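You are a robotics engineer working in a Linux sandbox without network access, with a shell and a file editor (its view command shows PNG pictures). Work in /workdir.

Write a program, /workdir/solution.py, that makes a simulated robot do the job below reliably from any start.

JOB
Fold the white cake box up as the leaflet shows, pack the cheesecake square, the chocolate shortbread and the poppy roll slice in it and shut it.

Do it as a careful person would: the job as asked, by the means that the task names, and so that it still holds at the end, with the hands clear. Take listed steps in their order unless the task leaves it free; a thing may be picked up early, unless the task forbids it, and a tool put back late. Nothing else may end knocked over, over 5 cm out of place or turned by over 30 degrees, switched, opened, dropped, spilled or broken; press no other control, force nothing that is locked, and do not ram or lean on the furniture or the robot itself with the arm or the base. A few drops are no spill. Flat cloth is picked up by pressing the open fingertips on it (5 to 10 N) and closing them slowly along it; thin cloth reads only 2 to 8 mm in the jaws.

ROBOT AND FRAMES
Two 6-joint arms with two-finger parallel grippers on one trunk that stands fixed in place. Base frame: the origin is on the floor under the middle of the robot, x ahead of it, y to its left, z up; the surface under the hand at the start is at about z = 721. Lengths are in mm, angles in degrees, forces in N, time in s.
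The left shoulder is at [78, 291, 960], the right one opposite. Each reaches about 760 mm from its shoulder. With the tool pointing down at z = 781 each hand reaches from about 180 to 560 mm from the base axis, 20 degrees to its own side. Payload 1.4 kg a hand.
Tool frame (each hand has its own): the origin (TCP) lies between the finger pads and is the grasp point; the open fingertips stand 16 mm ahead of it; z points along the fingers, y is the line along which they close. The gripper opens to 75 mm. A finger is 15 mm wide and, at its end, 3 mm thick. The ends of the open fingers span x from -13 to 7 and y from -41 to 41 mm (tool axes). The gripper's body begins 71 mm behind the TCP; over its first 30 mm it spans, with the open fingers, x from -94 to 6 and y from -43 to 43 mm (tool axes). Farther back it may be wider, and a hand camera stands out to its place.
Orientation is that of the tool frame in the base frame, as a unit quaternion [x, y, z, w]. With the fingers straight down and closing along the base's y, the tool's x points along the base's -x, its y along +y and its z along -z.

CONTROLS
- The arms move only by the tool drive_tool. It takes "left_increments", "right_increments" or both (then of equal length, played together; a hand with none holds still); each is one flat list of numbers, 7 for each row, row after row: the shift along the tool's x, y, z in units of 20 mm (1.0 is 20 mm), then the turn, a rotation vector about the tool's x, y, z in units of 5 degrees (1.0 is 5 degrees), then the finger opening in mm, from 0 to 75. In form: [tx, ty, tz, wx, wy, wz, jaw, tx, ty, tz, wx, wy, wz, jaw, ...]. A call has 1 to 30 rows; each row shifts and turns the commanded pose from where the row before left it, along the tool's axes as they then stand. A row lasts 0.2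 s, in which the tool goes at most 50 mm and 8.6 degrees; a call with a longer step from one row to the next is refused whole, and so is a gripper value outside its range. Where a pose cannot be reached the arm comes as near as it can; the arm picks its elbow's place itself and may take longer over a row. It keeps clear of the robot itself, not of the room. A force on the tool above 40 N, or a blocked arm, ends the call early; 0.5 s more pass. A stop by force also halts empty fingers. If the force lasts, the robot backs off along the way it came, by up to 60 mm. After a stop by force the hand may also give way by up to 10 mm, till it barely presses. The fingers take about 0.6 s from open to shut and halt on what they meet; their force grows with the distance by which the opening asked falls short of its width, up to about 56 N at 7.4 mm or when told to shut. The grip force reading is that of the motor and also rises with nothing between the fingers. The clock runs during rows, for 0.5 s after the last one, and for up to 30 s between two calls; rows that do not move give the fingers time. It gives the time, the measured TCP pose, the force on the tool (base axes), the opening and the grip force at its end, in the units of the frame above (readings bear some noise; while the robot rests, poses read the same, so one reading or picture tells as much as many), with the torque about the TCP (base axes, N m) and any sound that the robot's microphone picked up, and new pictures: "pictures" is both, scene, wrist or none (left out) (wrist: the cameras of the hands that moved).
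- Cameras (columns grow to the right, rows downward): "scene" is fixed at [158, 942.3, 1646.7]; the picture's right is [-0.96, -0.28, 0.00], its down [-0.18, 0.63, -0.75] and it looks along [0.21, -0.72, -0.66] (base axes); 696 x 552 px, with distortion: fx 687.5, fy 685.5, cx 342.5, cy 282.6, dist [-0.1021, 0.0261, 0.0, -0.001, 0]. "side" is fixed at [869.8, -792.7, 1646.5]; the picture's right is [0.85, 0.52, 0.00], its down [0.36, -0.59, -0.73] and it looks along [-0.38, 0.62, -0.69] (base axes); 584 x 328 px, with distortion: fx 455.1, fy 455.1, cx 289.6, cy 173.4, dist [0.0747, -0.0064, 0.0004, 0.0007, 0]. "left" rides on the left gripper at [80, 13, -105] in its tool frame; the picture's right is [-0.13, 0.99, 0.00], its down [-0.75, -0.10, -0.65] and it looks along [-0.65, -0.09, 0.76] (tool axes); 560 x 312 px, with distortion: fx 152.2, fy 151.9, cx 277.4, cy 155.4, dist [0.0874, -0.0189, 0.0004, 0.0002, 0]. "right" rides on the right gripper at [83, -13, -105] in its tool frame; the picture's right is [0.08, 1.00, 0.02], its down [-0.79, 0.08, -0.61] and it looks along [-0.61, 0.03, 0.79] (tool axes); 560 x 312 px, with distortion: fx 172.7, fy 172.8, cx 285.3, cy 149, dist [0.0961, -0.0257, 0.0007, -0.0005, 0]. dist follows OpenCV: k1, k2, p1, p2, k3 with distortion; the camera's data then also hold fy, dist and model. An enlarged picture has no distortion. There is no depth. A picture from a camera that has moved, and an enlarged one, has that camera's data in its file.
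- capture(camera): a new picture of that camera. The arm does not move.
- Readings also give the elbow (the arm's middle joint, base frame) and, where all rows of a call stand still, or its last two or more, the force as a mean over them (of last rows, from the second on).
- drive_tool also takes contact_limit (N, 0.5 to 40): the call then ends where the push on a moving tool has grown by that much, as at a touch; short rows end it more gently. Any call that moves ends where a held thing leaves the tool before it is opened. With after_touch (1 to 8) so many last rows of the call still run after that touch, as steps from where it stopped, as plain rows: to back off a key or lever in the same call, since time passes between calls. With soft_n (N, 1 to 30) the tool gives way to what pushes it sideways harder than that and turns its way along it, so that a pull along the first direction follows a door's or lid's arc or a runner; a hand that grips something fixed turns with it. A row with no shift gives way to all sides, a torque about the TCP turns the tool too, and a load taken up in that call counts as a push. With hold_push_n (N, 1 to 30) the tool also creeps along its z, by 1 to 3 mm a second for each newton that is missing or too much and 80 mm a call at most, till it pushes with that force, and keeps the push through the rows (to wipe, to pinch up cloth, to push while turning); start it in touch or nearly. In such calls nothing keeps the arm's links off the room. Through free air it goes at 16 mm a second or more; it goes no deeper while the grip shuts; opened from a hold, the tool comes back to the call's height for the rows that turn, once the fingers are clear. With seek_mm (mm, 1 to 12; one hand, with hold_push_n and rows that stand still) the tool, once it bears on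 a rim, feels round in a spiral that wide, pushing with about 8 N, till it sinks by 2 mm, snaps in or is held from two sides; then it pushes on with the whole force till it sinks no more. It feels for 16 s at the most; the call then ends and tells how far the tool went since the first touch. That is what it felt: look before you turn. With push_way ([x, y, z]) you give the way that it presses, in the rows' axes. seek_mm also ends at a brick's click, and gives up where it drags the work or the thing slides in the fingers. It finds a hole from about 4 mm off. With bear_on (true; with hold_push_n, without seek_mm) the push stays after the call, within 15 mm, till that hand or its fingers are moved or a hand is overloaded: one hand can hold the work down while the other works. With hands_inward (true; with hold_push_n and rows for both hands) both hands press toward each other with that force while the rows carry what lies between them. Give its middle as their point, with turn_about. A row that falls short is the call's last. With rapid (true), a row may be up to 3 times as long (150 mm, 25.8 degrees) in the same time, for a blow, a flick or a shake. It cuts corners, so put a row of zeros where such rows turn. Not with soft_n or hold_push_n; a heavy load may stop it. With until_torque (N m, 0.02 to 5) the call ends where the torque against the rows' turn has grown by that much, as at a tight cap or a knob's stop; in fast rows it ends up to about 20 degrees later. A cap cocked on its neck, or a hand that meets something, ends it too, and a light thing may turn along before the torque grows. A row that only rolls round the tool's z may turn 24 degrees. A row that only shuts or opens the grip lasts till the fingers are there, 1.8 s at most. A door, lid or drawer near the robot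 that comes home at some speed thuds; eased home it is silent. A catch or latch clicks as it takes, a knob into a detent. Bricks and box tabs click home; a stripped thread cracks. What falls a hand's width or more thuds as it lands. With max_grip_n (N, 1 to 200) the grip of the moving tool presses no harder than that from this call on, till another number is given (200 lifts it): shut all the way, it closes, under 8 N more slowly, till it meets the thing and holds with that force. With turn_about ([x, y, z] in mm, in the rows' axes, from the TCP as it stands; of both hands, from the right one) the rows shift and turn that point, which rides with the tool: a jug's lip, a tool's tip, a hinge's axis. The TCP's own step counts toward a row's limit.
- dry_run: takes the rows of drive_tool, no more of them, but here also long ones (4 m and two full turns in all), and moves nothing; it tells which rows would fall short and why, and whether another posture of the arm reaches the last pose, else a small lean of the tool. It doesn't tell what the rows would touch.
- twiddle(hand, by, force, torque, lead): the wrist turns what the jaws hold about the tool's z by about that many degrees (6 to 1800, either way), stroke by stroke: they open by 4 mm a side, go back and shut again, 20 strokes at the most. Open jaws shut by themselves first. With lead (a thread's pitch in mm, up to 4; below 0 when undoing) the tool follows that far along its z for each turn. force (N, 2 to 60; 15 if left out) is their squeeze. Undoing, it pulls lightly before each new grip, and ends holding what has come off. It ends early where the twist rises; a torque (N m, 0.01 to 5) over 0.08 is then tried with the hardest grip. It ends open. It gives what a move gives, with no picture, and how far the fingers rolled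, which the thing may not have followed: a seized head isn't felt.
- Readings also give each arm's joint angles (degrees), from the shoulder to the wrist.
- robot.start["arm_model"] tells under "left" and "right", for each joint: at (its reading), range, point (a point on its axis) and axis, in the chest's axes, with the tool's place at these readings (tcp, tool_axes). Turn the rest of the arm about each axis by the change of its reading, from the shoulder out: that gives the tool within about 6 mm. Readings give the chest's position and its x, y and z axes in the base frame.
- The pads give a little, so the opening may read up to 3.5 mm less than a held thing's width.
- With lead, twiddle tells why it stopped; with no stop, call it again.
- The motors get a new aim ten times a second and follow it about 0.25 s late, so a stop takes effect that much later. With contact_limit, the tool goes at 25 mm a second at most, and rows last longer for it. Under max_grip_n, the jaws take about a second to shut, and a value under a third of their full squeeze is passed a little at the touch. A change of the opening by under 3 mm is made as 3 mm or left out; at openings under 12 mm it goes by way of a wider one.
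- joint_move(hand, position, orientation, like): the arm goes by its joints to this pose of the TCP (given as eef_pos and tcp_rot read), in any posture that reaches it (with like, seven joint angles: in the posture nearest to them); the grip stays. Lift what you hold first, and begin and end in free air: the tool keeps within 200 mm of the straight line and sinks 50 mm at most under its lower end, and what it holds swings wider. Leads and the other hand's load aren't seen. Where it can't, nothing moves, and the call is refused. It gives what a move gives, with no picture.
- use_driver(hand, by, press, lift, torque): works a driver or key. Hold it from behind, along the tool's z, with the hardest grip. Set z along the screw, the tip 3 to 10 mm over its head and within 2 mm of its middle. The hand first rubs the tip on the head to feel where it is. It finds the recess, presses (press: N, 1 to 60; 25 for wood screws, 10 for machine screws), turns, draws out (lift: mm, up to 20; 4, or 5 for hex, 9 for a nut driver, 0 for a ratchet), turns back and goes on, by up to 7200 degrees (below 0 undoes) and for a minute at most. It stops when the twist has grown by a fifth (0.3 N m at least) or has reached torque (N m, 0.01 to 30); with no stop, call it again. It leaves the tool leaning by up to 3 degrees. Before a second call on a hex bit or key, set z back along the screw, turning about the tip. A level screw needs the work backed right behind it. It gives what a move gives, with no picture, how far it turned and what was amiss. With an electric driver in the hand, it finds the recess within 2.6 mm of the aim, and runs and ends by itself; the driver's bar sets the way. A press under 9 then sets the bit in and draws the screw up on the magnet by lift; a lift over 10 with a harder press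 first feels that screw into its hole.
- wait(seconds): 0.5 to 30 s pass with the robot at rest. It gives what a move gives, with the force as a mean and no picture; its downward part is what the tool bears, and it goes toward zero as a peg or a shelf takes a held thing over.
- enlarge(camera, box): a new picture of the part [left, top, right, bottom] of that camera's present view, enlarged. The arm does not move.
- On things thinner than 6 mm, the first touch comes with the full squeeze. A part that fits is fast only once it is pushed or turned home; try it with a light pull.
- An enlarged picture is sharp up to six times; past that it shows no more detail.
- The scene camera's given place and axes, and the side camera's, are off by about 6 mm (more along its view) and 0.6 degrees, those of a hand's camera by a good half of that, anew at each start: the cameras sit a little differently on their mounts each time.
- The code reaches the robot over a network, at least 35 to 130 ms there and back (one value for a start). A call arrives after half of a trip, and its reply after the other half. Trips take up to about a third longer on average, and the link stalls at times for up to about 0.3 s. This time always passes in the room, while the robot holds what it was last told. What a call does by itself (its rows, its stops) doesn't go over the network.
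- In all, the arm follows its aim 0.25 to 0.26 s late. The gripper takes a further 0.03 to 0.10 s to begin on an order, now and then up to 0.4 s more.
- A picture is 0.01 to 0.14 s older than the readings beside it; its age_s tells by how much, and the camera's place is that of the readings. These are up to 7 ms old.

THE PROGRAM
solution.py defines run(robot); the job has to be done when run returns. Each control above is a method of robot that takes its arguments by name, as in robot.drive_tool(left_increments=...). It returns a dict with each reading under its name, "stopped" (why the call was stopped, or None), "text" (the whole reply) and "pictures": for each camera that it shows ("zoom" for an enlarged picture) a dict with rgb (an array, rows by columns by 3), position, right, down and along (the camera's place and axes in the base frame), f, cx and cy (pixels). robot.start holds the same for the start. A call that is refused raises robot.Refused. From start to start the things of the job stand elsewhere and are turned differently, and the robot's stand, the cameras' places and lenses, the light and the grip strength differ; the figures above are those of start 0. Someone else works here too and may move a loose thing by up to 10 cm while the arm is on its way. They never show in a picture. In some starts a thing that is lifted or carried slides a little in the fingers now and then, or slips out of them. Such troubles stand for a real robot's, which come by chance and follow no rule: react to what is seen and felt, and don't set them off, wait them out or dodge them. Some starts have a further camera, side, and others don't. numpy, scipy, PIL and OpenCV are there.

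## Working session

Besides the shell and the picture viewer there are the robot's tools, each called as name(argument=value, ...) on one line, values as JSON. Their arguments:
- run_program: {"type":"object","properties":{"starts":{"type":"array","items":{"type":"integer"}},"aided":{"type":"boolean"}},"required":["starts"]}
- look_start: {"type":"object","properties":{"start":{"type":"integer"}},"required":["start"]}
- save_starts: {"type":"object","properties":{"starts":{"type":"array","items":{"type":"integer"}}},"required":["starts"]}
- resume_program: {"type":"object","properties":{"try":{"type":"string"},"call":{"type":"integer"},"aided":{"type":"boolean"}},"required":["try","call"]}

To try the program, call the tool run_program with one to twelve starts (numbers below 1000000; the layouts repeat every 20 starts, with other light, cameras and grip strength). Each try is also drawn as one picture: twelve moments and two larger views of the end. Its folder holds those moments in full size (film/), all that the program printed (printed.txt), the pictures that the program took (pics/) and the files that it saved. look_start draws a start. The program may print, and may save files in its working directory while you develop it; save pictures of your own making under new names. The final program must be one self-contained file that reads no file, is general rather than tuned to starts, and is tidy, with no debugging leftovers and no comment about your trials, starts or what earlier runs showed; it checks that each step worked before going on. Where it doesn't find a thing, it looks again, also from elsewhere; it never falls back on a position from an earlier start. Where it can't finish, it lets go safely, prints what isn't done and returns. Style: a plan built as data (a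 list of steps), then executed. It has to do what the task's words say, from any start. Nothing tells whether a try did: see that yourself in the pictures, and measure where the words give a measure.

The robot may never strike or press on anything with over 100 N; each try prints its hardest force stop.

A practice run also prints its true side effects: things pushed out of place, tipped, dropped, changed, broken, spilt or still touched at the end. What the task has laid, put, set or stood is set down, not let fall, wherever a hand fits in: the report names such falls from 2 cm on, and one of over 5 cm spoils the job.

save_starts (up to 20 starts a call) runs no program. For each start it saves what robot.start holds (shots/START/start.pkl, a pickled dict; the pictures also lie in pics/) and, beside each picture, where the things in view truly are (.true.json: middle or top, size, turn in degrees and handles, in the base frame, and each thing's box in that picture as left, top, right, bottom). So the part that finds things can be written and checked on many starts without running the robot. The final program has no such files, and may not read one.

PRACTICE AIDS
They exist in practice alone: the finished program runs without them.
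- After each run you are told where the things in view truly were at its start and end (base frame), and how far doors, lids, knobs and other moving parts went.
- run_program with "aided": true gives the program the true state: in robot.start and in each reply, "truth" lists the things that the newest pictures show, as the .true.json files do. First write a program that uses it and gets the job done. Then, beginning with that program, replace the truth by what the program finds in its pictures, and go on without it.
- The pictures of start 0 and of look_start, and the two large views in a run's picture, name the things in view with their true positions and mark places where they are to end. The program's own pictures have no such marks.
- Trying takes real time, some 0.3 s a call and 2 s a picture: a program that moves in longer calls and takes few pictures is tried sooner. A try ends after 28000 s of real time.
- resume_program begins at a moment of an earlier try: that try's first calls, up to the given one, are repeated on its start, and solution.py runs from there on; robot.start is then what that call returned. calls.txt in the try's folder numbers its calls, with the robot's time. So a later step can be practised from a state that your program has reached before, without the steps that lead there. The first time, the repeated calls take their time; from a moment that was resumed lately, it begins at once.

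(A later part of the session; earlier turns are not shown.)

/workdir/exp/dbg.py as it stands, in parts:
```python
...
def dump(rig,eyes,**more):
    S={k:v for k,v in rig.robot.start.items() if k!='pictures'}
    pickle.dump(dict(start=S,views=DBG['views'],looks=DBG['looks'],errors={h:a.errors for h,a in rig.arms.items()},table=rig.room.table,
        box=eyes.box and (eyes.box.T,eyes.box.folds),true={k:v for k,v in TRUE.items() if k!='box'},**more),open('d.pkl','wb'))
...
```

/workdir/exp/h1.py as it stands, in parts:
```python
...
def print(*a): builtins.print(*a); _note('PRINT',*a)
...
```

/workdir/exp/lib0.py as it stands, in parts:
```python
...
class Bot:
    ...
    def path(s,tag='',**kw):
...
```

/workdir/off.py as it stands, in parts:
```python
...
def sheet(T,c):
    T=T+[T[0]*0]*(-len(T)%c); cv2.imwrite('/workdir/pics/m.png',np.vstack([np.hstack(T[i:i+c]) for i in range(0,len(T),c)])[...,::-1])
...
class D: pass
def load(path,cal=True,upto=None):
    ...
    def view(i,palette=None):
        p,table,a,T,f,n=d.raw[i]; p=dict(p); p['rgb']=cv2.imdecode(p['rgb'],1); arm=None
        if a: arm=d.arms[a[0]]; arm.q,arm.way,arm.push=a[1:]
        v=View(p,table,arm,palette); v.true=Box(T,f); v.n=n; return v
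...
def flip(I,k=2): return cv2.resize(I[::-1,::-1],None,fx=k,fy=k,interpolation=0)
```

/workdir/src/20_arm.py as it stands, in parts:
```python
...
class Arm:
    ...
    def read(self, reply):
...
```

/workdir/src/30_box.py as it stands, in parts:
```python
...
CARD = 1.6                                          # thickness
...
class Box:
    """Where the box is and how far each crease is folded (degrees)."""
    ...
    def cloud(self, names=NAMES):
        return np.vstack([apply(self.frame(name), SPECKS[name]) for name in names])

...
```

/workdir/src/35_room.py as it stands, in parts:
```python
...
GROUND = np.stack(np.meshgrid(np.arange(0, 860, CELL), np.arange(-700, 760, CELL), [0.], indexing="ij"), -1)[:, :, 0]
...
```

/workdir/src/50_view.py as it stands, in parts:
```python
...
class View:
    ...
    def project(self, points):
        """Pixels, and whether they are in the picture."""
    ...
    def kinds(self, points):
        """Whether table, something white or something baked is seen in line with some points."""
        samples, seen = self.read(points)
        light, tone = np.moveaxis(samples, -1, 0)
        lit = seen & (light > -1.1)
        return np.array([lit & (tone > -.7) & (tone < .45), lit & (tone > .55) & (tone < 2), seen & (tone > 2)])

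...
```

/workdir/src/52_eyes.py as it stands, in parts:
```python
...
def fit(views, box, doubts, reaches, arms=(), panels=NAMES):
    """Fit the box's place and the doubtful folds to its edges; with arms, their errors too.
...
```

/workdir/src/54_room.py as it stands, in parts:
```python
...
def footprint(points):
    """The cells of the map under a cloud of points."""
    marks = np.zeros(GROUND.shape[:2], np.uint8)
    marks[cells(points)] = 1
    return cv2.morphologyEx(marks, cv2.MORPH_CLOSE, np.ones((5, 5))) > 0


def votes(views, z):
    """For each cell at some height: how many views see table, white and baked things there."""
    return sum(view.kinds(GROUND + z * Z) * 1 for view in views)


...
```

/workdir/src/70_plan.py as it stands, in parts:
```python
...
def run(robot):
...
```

View /workdir/pics/m.png

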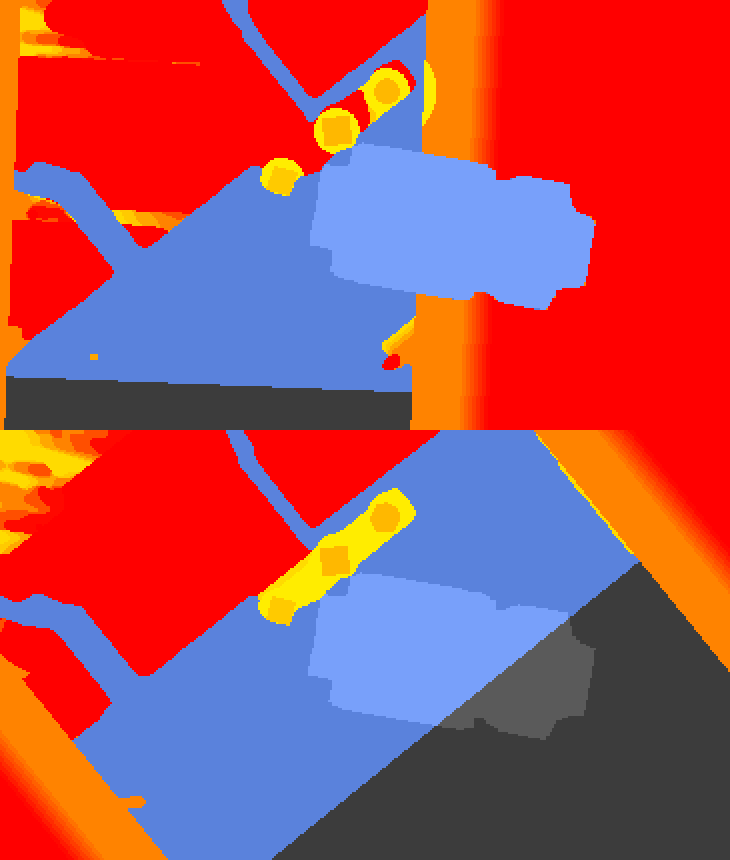

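View /workdir/runs/067_start145/pics/000_scene.png

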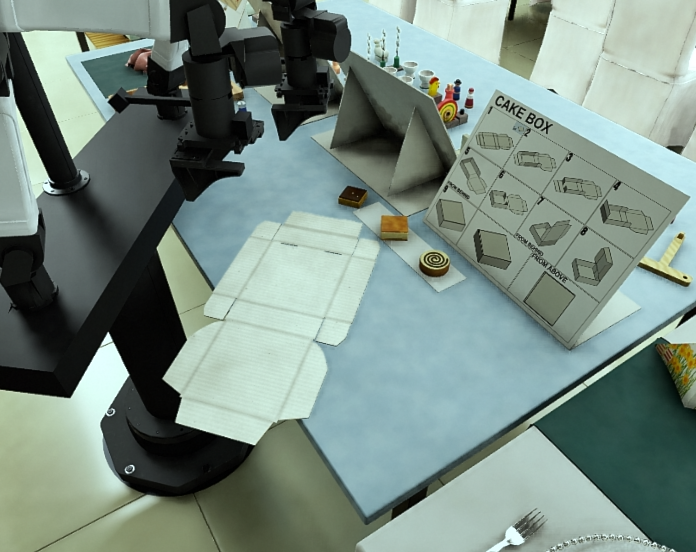

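```bash
cd /workdir && cat src/50_view.py mkck3.py | cut -c1-200
```

```text
# ---------------------------------------------------------------- pictures

WIDEST = 3.2                                        # squared tangent up to which the lens model holds

Match = namedtuple("Match", "panel points normals rim offsets found")


def best_steps(strength, reach, least):
    """Where along each profile (half pixels apart) the likeliest step is, and if there is one."""
    offsets = (np.arange(strength.shape[1]) - (strength.shape[1] - 1) / 2) / 2
    peak = (strength >= np.roll(strength, 1, 1)) & (strength >= np.roll(strength, -1, 1)) & (strength > least)
    merit = (peak * np.minimum(strength, 3 * least) * np.exp(-(offsets / reach) ** 2))[:, 1:-1]
    i, j = np.arange(len(merit)), merit.argmax(1) + 1
    a, b, c = strength[i, j - 1], strength[i, j], strength[i, j + 1]
    return offsets[j] + (a - c) / np.minimum(a - 2 * b + c, -1e-3) / 4, merit.max(1) > 0


class View:
    """A picture and the place that it was taken from.

    Its layers are brightness and tone. Tone is red against blue: 0 on the table, 1 on white
    card, and far more on anything baked."""

    def __init__(self, picture, table, arm=None, palette=None):
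        self.rgb = np.asarray(picture["rgb"])
        self.f, self.c = vec(picture["f"], picture.get("fy", picture["f"])), vec(picture["cx"], picture["cy"])
        self.lens = np.array(picture.get("dist", np.zeros(5)), float)
        axes = np.array([picture["right"], picture["down"], picture["along"]]).T
        self.T = self.given = pose(picture["position"], Rotation.from_matrix(axes).as_matrix())
        self.arm = arm
        if arm:
            self.posture = arm.q, arm.way, arm.push
            self.mount = inv(arm.fk(arm.q)) @ self.given
            self.T = self.place(arm.errors)
        logs = np.log(cv2.GaussianBlur(self.rgb.astype(np.float32), (0, 0), .7) + 8)
        light, warmth = logs.mean(2), logs[..., 0] - logs[..., 2]
        white, cool, warm = self.palette = self.gauge(light, warmth, table) if palette is None else palette
        self.layers = np.float32(np.dstack([light - white, (warmth - cool) / (warm - cool)]))

    def gauge(self, light, warmth, table):
        """The brightness of white, and the warmth of table and card where the two meet."""
        self.layers = np.dstack([light, *(f(warmth, disc(3)) for f in (cv2.erode, cv2.dilate)),
                                 cv2.erode(light, disc(3))])
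        samples, seen = self.read(GROUND[30:160:2, 50:-50:2] + table * Z)
        bright, cool, warm, darkest = samples[seen].T if seen.any() else self.layers.reshape(-1, 4).T
        white = np.percentile(bright, 75)
        rim = (darkest > white - .7) & (warm - cool > .12) & (warm - cool < .7)
        return white, *((np.median(cool[rim]), np.median(warm[rim])) if rim.sum() > 8 else (-.2, .1))

    def place(self, errors):
        q, way, push = self.posture
        return self.arm.fk(q + self.arm.bend(q, way, errors, push)) @ twist(errors[6:12], self.mount[:3, 3]) @ self.mount

    def sway(self):
        """The camera's shift and turn for a unit of each of the arm's errors."""
        here = inv(self.place(self.arm.errors))
        moves = [self.place(self.arm.errors + step) @ here for step in .01 * np.eye(len(Arm.PRIOR))]
        return np.array([np.r_[T[:3, 3], rotvec(T[:3, :3])] for T in moves]).T / .01

    def project(self, points):
        """Pixels, and whether they are in the picture."""
        p = (points - self.T[:3, 3]) @ self.T[:3, :3]
        x, y = np.moveaxis(p[..., :2] / np.maximum(p[..., 2:], 1), -1, 0)
        r = np.minimum(x * x + y * y, WIDEST)
        k1, k2, p1, p2 = self.lens[:4]
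        grow = 1 + r * (k1 + k2 * r) + 2 * (p1 * y + p2 * x)
        pixels = np.stack([x * grow + p2 * r, y * grow + p1 * r], -1) * self.f + self.c
        size = np.array(self.rgb.shape[1::-1])
        return pixels, (p[..., 2] > 15) & (r < WIDEST) & (np.abs(pixels - size / 2) < size / 2 - 3).all(-1)

    def sample(self, pixels):
        return np.stack([map_coordinates(layer, np.moveaxis(pixels, -1, 0), order=1, mode="nearest")
                         for layer in self.layers.T], -1)

    def read(self, points):
        pixels, seen = self.project(points)
        return self.sample(pixels), seen

    def kinds(self, points):
        """Whether table, something white or something baked is seen in line with some points."""
        samples, seen = self.read(points)
        light, tone = np.moveaxis(samples, -1, 0)
        lit = seen & (light > -1.1)
        return np.array([lit & (tone > -.7) & (tone < .45), lit & (tone > .55) & (tone < 2), seen & (tone > 2)])

    def profiles(self, pixels, normals, reach):
        steps = np.arange(-reach - 1, reach + 1.1, .5)
        return np.moveaxis(self.sample(pixels[:, None] + steps[:, None] * normals[:, None]), -1, 0)

    def leverage(self, points, normals):
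        """Pixels along the normals for each millimetre that the points shift."""
        moved = self.project(points[:, None] + np.r_[np.zeros((1, 3)), np.eye(3) / 10])[0]
        return 10 * np.einsum("nij,nj->ni", moved[:, 1:] - moved[:, :1], normals)

    def match(self, box, reach, names=NAMES):
        """The box's edge points that are in sight, and how far off they are found in the picture."""
        eye = self.T[:3, 3]
        folds = np.array([box.folds[name] for name in NAMES])
        use = np.isin(EDGES.panel, [NAMES.index(n) for n in names]) & (EDGES.cut | (folds[EDGES.panel] > 40))
        panel, point, out, cut = (column[use] for column in EDGES)
        frames = np.array([box.frame(name) for name in NAMES])[panel]
        points = np.einsum("nij,nj->ni", frames[:, :3, :3], point) + frames[:, :3, 3]
        out, face = np.einsum("nij,nj->ni", frames[:, :3, :3], out), frames[:, :3, 2]
        across = np.cross(points - eye, np.cross(face, out))
        across /= np.linalg.norm(across, axis=1)[:, None]
        slant = (across * out).sum(1)
        across *= np.sign(slant)[:, None]
        points = points + CARD / 2 * np.where(cut[:, None], np.sign((across * face).sum(1))[:, None] * face, across)
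        pixels, seen = self.project(points)
        along = self.project(points + np.cross(face, out))[0] - pixels
        normals = along[:, ::-1] * [1, -1] / (np.linalg.norm(along, axis=1)[:, None] + 1e-9)
        normals *= np.sign(((self.project(points + across)[0] - pixels) * normals).sum(1))[:, None]
        inside, outside = (box.sight(eye, points + side * across) for side in (-3, 4))
        inside[panel, np.arange(len(panel))] = np.nan
        seen &= ~(inside > 6).any(0) & ~(outside > -8).any(0)
        rim = np.isnan(outside).all(0)
        light, tone = self.profiles(pixels, normals, reach)
        seen &= light[:, light.shape[1] // 2 - 4:][:, :9].max(1) > -1.1
        darker, tone = np.minimum(light[:, :-4], light[:, 4:]), np.clip(tone, -.3, 1.3)
        fall = (tone[:, :-4] - tone[:, 4:]) * (darker > -1.3)
        rise = (light[:, 4:] - light[:, :-4]) * (darker > -1.7)
        shaded = face[:, 2:] * np.sign(((eye - points) * face).sum(1))[:, None] < .7
        strength = np.where(rim[:, None], fall + 1.5 * shaded * rise, 3 * np.abs(rise) * (reach < 5))
        offsets, found = best_steps(strength, reach, .2)
        return Match(*(column[seen] for column in (panel, points, normals, rim, offsets, found)))
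from off import *
import os
RUNS={n:f'049_start{20+n}' for n in range(12)}; RUNS.update({13:'050_start33',15:'056_start35',17:'056_start37',19:'056_start39'}); RUNS.update({n%20:f'057_start{n}' for n in (42,45,49,54,56,58)})
for a in sys.argv[1:]: RUNS={int(a.split('start')[1])%20:a for a in sys.argv[1:]}
def one(n):
  try:
    d=load('runs/'+RUNS[n],True,0); looks=getattr(d,'looks',None); n0=looks[0][0][0] if looks else len(d.raw); S=[d.view(i) for i in range(n0)]
    ck=os.path.exists(f'ck/{n}') and pickle.loads(zlib.decompress(open(f'ck/{n}','rb').read()))
    if getattr(d,'cks',None):
        ck=next(x for k in sorted(d.cks) for x in [pickle.loads(zlib.decompress(d.cks[k]))] if x['box']); ck.update(stage=1,n=0)
    rig,eyes=restore(n,zlib.compress(pickle.dumps(ck)))
    eyes.chart(S,fit(S,Box(ck['box'][0]),{},(18,12,8,5,3,2),list(d.arms.values()))[0])
    ck.update(heights=eyes.heights,depth=np.float16(rig.room.depth),pastries={k:tuple(p) for k,p in eyes.pastries.items()}); open(f'ck/{n}','wb').write(zlib.compress(pickle.dumps(ck)))
    I=flip(topview(rig,eyes),1)[:,:340].copy(); cv2.line(I,(0,214-42),(340,214-42),(0,0,0)); cv2.putText(I,f'{n} ({len(eyes.pastries)})',(5,205),0,.6,(255,255,255),2); return I
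  except Exception as e: print(n,repr(e))
from multiprocessing import Pool
cv2.setNumThreads(1)
sheet([I for I in Pool(2).map(one,sorted(RUNS)) if I is not None],4)
```

```bash
cd /workdir && cat > sv.py <<'E'
from off import *
import os
def survey(run):
    d=load('runs/'+run,True,0); looks=getattr(d,'looks',None); n0=looks[0][0][0] if looks else len(d.raw); S=[d.view(i) for i in range(n0)]
    n=int(run.split('start')[1])%20
    if getattr(d,'cks',None):
        ck=next(x for k in sorted(d.cks) for x in [pickle.loads(zlib.decompress(d.cks[k]))] if x['box'])
    else: ck=pickle.loads(zlib.decompress(open(f'ck/{n}','rb').read()))
    blank=fit(S,Box(ck['box'][0]),{},(18,12,8,5,3,2),list(d.arms.values()))[0]
    return S,blank,ck
if __name__=='__main__':
    S,blank,ck=survey(sys.argv[1]); table=blank.T[2,3]-CARD/2
    b,w,k=votes(S,table); fr=sum(v.project(GROUND+table*Z)[1]*1 for v in S)
    T=[flip(np.uint8(np.dstack([k,w,b])*255/np.maximum(fr,1)[...,None]),1)]
    for v in S[:15]:
        I=np.uint8(np.moveaxis(v.kinds(GROUND+table*Z),0,-1)[...,::-1]*200); T.append(flip(I,1)); print(np.round(v.palette,2).tolist(),end=' ')
    sheet(T,4)
E
python3 sv.py 067_start145; ls runs | sed 's/_start.*//' | uniq -c | tail -22 | tr '\n' ' '
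```

```text
[5.289999961853027, -0.25, -0.05000000074505806] [5.389999866485596, -0.15000000596046448, 0.019999999552965164] [5.230000019073486, -0.07000000029802322, 0.10000000149011612] [5.25, -0.05999999865889549, 0.11999999731779099] [5.239999771118164, -0.15000000596046448, 0.029999999329447746] [5.239999771118164, -0.14000000059604645, 0.03999999910593033] [5.130000114440918, -0.05999999865889549, 0.10999999940395355] [5.119999885559082, -0.03999999910593033, 0.17000000178813934] [5.179999828338623, -0.05000000074505806, 0.10000000149011612] [5.199999809265137, -0.05999999865889549, 0.09000000357627869] [5.090000152587891, -0.07000000029802322, 0.10999999940395355] [5.230000019073486, -0.07000000029802322, 0.10000000149011612] [5.309999942779541, -0.05999999865889549, 0.10000000149011612] [5.150000095367432, -0.03999999910593033, 0.15000000596046448] [5.110000133514404, -0.07999999821186066, 0.09000000357627869]       1 046       1 047       1 048      12 049       2 050       1 051       1 052       1 053       1 054       1 055       6 056       6 057       2 058       6 059       6 060       1 061       1 062       9 063       7 064       1 065       1 066      10 067 
```

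View /workdir/pics/m.png

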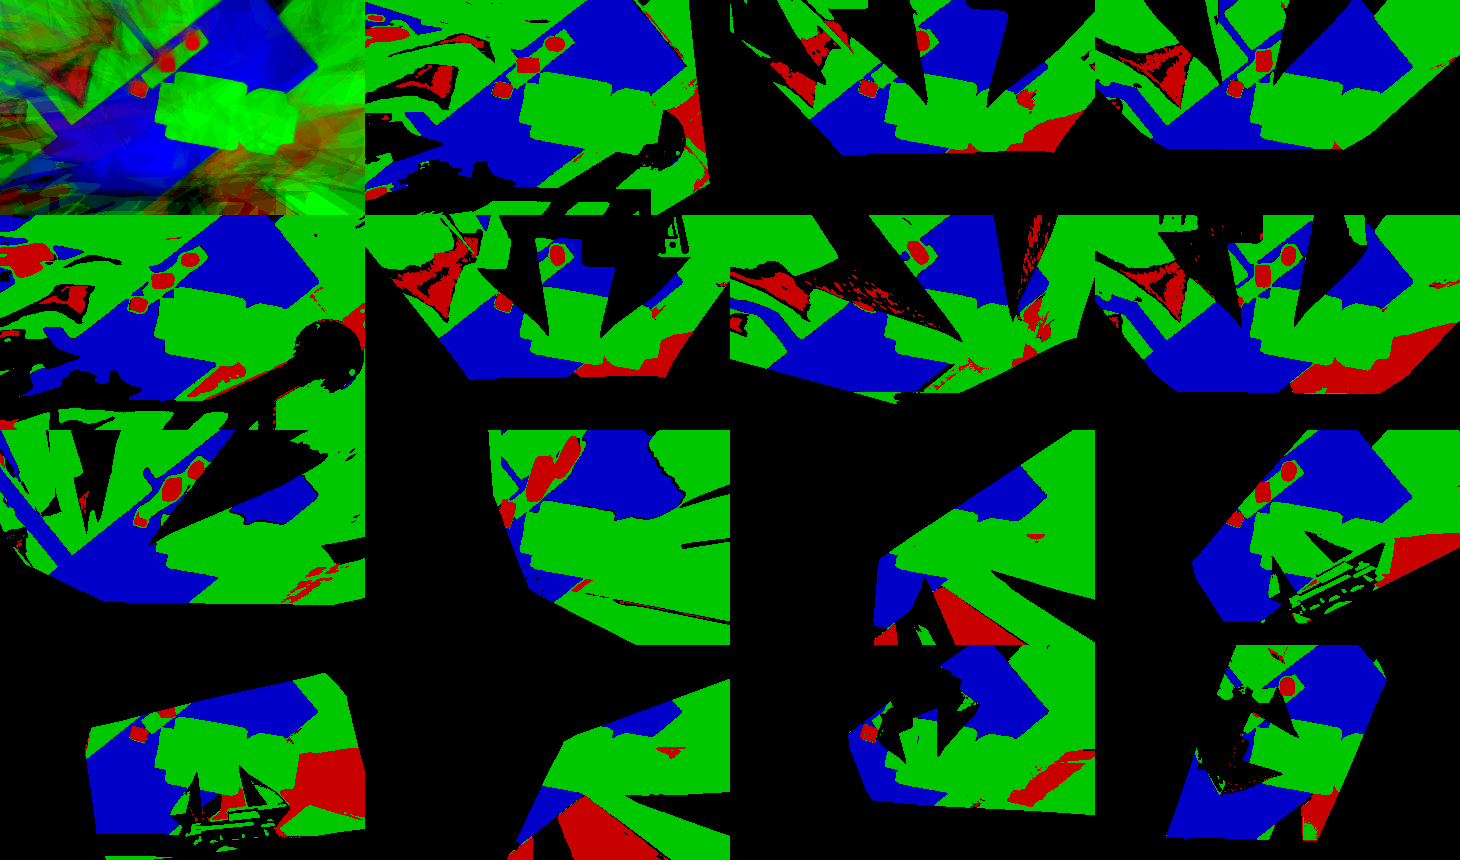

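```bash
cd /workdir && cat > sv2.py <<'E'
from sv import *
os.makedirs('/tmp/vt',exist_ok=True)
def one(run):
  try:
    if os.path.exists(f'/tmp/vt/{run}.pkl'): return
    S,blank,ck=survey(run); table=blank.T[2,3]-CARD/2
    pickle.dump((votes(S,table),sum(v.project(GROUND+table*Z)[1]*1 for v in S),footprint(blank.cloud())),open(f'/tmp/vt/{run}.pkl','wb'))
  except Exception as e: print(run,repr(e)[:80])
from multiprocessing import Pool
cv2.setNumThreads(1)
R=[r for r in sorted(os.listdir('runs')) if r[:3] in('049','050','056','057','058','059','060','063','064','067')]
Pool(2).map(one,R,1)
E
OMP_NUM_THREADS=1 OPENBLAS_NUM_THREADS=1 timeout 560 python3 sv2.py; ls /tmp/vt | wc -l
```

```text
050_start32 FileNotFoundError(2, 'No such file or directory')
050_start33 FileNotFoundError(2, 'No such file or directory')
64
```

```bash
cd /workdir && ./lg 067_start149 150 | cut -c1-260; ./lg 067_start150 380 | cut -c1-420; grep -i -n "broken\|side eff" runs/067_start150/*.txt | cut -c1-300
```

```text
067_start149 #152 box[334,-2,724]y18t0 feN=1 |[-0.4 -2.2 -0.6] [(R (0.55 -1 20))] #171 box[343,0,724]y17t0 sN=7 |
#171 prise near side table [(R (0.55 -1 20))]
#186 r[-102 -40 30] e[0 2 24] w58.8 box[352,1,724]y17t0 sF=88 sN=24 {stopped: stopped in row 1 (R hand): held thing L tool; commanded pose is now measured one stopped in #193 box[354,2,724]y17t0 sF=88 sN=24 |
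#193 prise near side table [(R (0.55 -1 20))] #212 box[373,8,724]y15t0 sN=40 |
#212 stand near side up [(R (0.55 -1 20))] #226 sN=70 |
#226 crease near side square [(L (-0.75 -1 0))] #240 box[374,8,724]y15t0 sN=88 feN=-6 beN=-6 |
#240 turn far front ear in move 3 [308. 95. 11.] #254 box[309,85,724]y10t0 | [(L (18 186 -1 0)) (R ((0 -115) 240 -45))] #274 feF=93 |
#274 turn near front ear in move 3 [317. 206. 0.] #288 box[321,200,726]y-1t1 | [(L (16 -15 -1 2)) (R ((0 -180) 160 0))] #307 box[321,201,726]y-1t0 sN=86 feN=94 fw=1 bw=-1 lid=1 |
#307 roll front wall over ears merit 11.6 [(L (180 -15)) (R (far side -42 -0.45 -1))] PRINT Trouble on trying to roll front wall over ears: out of reach #335 box[320,197,725]y-1t0 sF=92 sN=89 feF=90 feN=90 fw=90 wt=88 iw=91 bw=0 |[-3.2 3.9 0.4]feN+4 wt-13 iw-2
#335 roll front wall over ears #340 |feN+4 wt-13 iw-22 move 6.1 [310. 120. 9.] #349 box[314,111,724]y8t0 sF=91 |[ 2.5 -0.5 -0.8]feN+4 wt-13 iw-22 merit 8.3 [(L (180 15)) (R (near side -30 0.8 1))] #354 lid=0 |feN+4 wt-13 iw-22
#392 l[-21 88 60] e[-15 1 53] w10.1 box[314,116,726]y8t1 wt=94 lid=1 {stopped: stopped in row 5 (L hand): force on tool passed its limit at 40 N (readings are from after stop); PRINT Trouble on trying to roll front wall over ears: stopped in row 5 (L hand): fo
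#401 roll front wall over ears #406 |feN+4 wt-14 iw-21 move 7.9 [314. 117. 5.] #415 box[316,109,724]y3t0 |wt-14 iw-21 [(L (180 0)) (R (far side -42 -0.8 -1))] #420 |wt-14 iw-21
#460 l[-8 89 54] e[-8 2 49] w0 box[313,112,725]y4t1 sF=91 {stopped: stopped in row 4 (L hand): force on tool passed its limit at 41 N (readings are from after stop); PRINT Trouble on trying to roll front wall over ears: stopped in row 4 (L hand): force on tool
#469 roll front wall over ears merit 10 [(L (180 0)) (R (far side -30 -0.8 -1))] #474 |wt-14 iw-22
#513 l[-9 90 54] e[-9 3 49] w0 box[314,115,725]y3t1 beF=-5 wt=94 iw=85 bw=1 {stopped: stopped in row 3 (L hand): force on tool passed its limit at 41 N (readings are from after stop); PRINT Trouble on trying to roll front wall over ears: stopped in row 3 (L ha
END 524 box[314,114,724]y3t0 sF=92 sN=91 feF=90 feN=90 beF=-7 beN=-6 fw=90 wt=94 iw=85 wF=1 wN=1 t833
067_start150 #382 box[306,182,719]y-2t0 wt=88 iw=91 bw=-2 lid=2 fl=1 |
#382 prise far wing table [(R (-0.3 -1 15))] #402 box[305,183,719]y-3t1 bw=-3 wF=17 |
#402 prise far wing table [(R (-0.3 -1 15))] #420 box[304,183,720]y-3t1 bw=-4 lid=3 wF=41 |[-0.8 2.1 -0.1]
#420 stand far wing up [(R (-0.55 -1 20))] #434 box[303,189,720]y-3t1 bw=-6 lid=5 wF=70 |bw+5 lid-4
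#434 crease far wing square [(R (0 -1 0))] #438 |bw+5 lid-4 #447 lid=4 wF=98 |bw+5 lid-4
#447 prise near wing table #452 |[-2.5 -2.3 -0.2]bw+5 move 3 [387. 188. -9.] #461 box[372,194,720]y-9t1 bw=-5 |bw+4 [(R (0 1 15))] #466 |bw+4 #479 box[373,193,720]y-8t1 wN=15 |[ 0.5 2.2 -0.1]bw+4
#479 prise near wing table #484 |[-3.5 -1.6 -0.2]bw+4 move 5.5 [303. 219. 13.] #493 box[286,227,719]y13t0 bw=-2 | merit 11.2 [(R (0.75 -1 27))] #511 box[288,229,720]y14t1 bw=-5 wN=40 |
#511 stand near wing up [(R (0.75 -1 27))] #525 box[286,231,720]y14t1 beN=92 wN=69 |
#525 crease near wing square [(L (0 -1 -12))] #539 box[286,231,720]y15t1 wN=96 |bw+4
#539 prise flap table [(R (0.75 -1 15))] #544 bw=0 | #557 box[286,239,720]y15t1 bw=-5 fl=17 |[-2.4 1.7 0.6]
#557 prise flap table #562 |[-2.2 0.1 0.3]bw+4 move 7.7 [355. 149. -7.] #571 box[342,153,720]y-7t1 bw=-4 |[-3.3 -0.7 0.3] merit 10.1 [(R (0.75 -1 15))] #589 box[344,159,720]y-7t1 bw=-5 fl=34 |
#589 stand flap up [(R (0.75 -1 14))] #603 box[337,163,720]y-7t1 beF=93 fl=67 |
#603 pack cheesecake square move 7 [296. 119. 3.] #620 box[282,128,719]y4t0 bw=-2 |[-3.8 -0.1 0.6] merit 10.7 pack L (48 180) 16 (35 -35) 90 inspect 89.2 [-7.7 0.4 0. ] 0 49.8 #642 box[282,128,718]y4t0 bw=0 chee[45,-39,12] |
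#645 pack chocolate shortbread #652 |[-2.3 -0.9 0.1] move 3 [382. 122. -13.] #661 box[366,125,718]y-13t0 chee[47,-38,12] |[3.1 0.5 0. ] pack L (46 180) 24 (-35 -35) 90 inspect 80.9 [-2. 0.5 0. ] -0.1 49.9 #683 choc[-36,-37,12] | #686 |[-2.3 0.2 0.1]
#686 pack poppy roll slice #689 |[-2.3 0.1 0.1] merit 14.5 pack R (24 180) 24 (0 31) 0 #694 |[-1.2 -2.6 -0.1] inspect 93.8 [-0.6 -1.9 0. ] -0 48.9 #711 popp[-2,36,12] |
#714 shut lid merit 8.8 [(R (180 15)) (L (front wall -15 0.55 1)) (L (180 -15)) (L (180 -30))] #731 box[368,130,718]y-13t0 wt=89 iw=92 bw=86 lid=15 chee[46,-40,12] choc[-35,-38,12] | #737 wt=88 iw=91 | #754 box[369,130,718]y-13t0 bw=88 lid=92 fl=88 choc[-36,-38,12] popp[-3,36,12] |wN-22 PRINT The box is folded packed and shut.
END 756 box[369,130,718]y-13t0 sF=90 sN=90 feF=90 feN=90 beF=93 beN=92 fw=90 wt=88 iw=91 bw=88 lid=92 wF=98 wN=96 fl=88 chee[46,-40,12] choc[-36,-38,12] popp[-3,36,12] t1210
```

```bash
cd /workdir && ./lg 067_start150 620 690 t | cut -c1-200; ./lg 067_start149 307 340 t | cut -c1-200
```

```text
067_start150 #620 box[282,128,719]y4t0 bw=-2 |[-3.8 -0.1 0.6] merit 10.7 pack L (48 180) 16 (35 -35) 90
#621 l[284 -6 55] e[-1 -4 3] w74.9 inspect 89.2 [-7.7 0.4 0. ] 0 49.8
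#626 l[274 -0 36] e[0 -1 1] w74.9
#627 l[272 1 6] e[-2 0 -1] w74.9
#628 l[276 -1 10] e[2 -2 3] w74.9
#629 l[275 -1 8] e[1 -1 1] w74.9
#630 l[273 1 7] e[-1 0 -1] w48.8 g3 che[7 -1 -4]t0
#631 l[34 -33 90] e[-1 2 -3] w38.6 g8 che[3 -0 -13]t32 chee[37,-33,86]
#635 l[35 -33 90] e[-0 2 -3] w38.6 g8 che[3 0 -12]t32
#636 l[34 -34 93] e[-1 1 -0] w38.6 g8 che[3 0 -13]t32 chee[36,-34,89]
#637 l[39 -40 10] e[4 -5 5] w36 g3 che[8 1 -7]t0 box[282,128,718]y4t0 bw=0 chee[45,-39,12]
#638 l[35 -37 5] e[-0 -2 -0] w60.7 che[12 -2 -2]t0
#639 l[35 -36 90] e[-1 -1 -3] w60.7 #642 box[282,128,718]y4t0 bw=0 chee[45,-39,12] |
#645 pack chocolate shortbread
#649 l[85 -2 73] e[-1 -2 -0] w43.6 #652 |[-2.3 -0.9 0.1]
#653 l[85 -2 19] e[-1 -2 1] w43.6
#654 l[85 -2 18] e[-1 -2 0] w1 g52 box[278,127,718]y4t0 chee[46,-38,12]
#655 l[169 -35 18] e[-1 -3 -0] w1 g52 box[366,125,719]y-13t0 bw=-1 chee[47,-38,12]
#656 l[86 -3 18] e[-0 -3 0] w1 g52
#657 l[87 -4 17] e[1 -4 -1] w44.2 box[366,125,718]y-13t0 bw=0
#658 l[86 -3 67] e[-0 -3 -6] w44.2 move 3 [382. 122. -13.] #661 box[366,125,718]y-13t0 chee[47,-38,12] |[3.1 0.5 0. ] pack L (46 180) 24 (-35 -35) 90
#662 l[190 -147 56] e[1 -2 3] w74.9 inspect 80.9 [-2. 0.5 0. ] -0.1 49.9
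#667 l[191 -147 41] e[2 -2 5] w74.9
#668 l[189 -146 35] e[-0 -1 -1] w74.9
#669 l[188 -145 8] e[-2 -0 0] w74.9
#670 l[190 -146 9] e[0 -1 1] w74.9
#671 l[190 -147 9] e[1 -2 1] w74.9
#672 l[190 -145 8] e[0 -1 1] w46.5 g5 cho[-0 0 -3]t0
#673 l[-35 -35 95] e[-1 -0 0] w40.6 g6 cho[-2 1 -7]t23
#677 l[-34 -35 94] e[-0 0 -0] w40.6 g6 cho[-2 0 -6]t23
#678 l[-32 -38 10] e[1 -3 4] w40.6 g5 cho[0 1 -5]t2 choc[-36,-37,13]
#679 l[-33 -38 10] e[0 -3 4] w60.4 cho[1 1 -6]t0 choc[-36,-37,12]
#680 l[-34 -37 93] e[-1 -2 -2] w60.4 #683 choc[-36,-37,12] | #686 |[-2.3 0.2 0.1]
#686 pack poppy roll slice #689 |[-2.3 0.1 0.1] merit 14.5 pack R (24 180) 24 (0 31) 0
#690 l[-161 183 187] e[5 -1 -2] w60.4
067_start149 #307 box[321,201,726]y-1t0 sN=86 feN=94 fw=1 bw=-1 lid=1 |
#307 roll front wall over ears merit 11.6 [(L (180 -15)) (R (far side -42 -0.45 -1))]
#308 r[91 -39 78] e[1 -0 6] w44.5
#309 l[5 211 61] e[-1 -0 -0] w30
#313 r[89 -41 23] e[2 -2 5] w44.5
#314 r[88 -41 22] e[1 -2 4] w1.1 g52 box[323,201,726]y-1t0 bw=0
#315 l[2 209 5] e[-3 -2 1] w0 g41
#316 r[85 -43 44] e[-2 -4 -9] w1.1 g52 box[320,197,737]y-1t6 sF=80 bw=-1
#317 l[7 191 -1] e[-2 5 1] w0 g40 box[320,197,736]y-1t6
#318 r[86 -44 22] e[-1 -5 4] w1.1 g52 box[320,197,725]y-1t1 sF=87 fw=4 wt=2 iw=2
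#319 r[86 -44 23] e[-1 -4 5] w1.1 g52 box[320,197,725]y-1t0 fw=3 bw=0
#320 l[6 126 73] e[0 4 -2] w55.7 fw=75 wt=7 iw=7
#321 r[87 -42 25] e[2 -3 7] w1.1 g52 sF=92
#322 l[7 75 26] e[2 -4 4] w28.6 sN=91 feF=92 feN=92 fw=90 wt=102 iw=37
#323 l[7 76 15] e[2 -3 2] w21.8 g1 iw=55
#324 l[7 84 17] e[1 -3 -3] w6.2 g13 box[320,196,725]y-1t0 sN=89 feF=90 feN=90 wt=73 iw=107
#325 l[7 84 17] e[1 -3 -3] w6.2 g12 box[320,197,725]y-1t0 wt=74
#326 l[8 84 9] e[2 -3 2] w6.4 g10 wt=89 iw=92 {L hand OOR: "row 5 (row 5: arm would meet robots body; short by 4 mm and 1 degrees)" heard: click click} PRINT Trouble on trying to roll front wall over 
#329 l[7 84 9] e[2 -1 1] w24.4 wt=88 iw=91
#330 l[-1 85 86] e[-1 -1 -2] w24.4
#331 r[84 -44 22] e[2 3 5] w19
#332 r[77 -60 85] e[-4 1 -8] w19 #335 box[320,197,725]y-1t0 sF=92 sN=89 feF=90 feN=90 fw=90 wt=88 iw=91 bw=0 |[-3.2 3.9 0.4]feN+4 wt-13 iw-22
#335 roll front wall over ears
#336 r[-61 -546 189] e[2 1 -0] w19
#337 l[87 -48 73] e[0 -1 0] w44.2 #340 |feN+4 wt-13 iw-22
```

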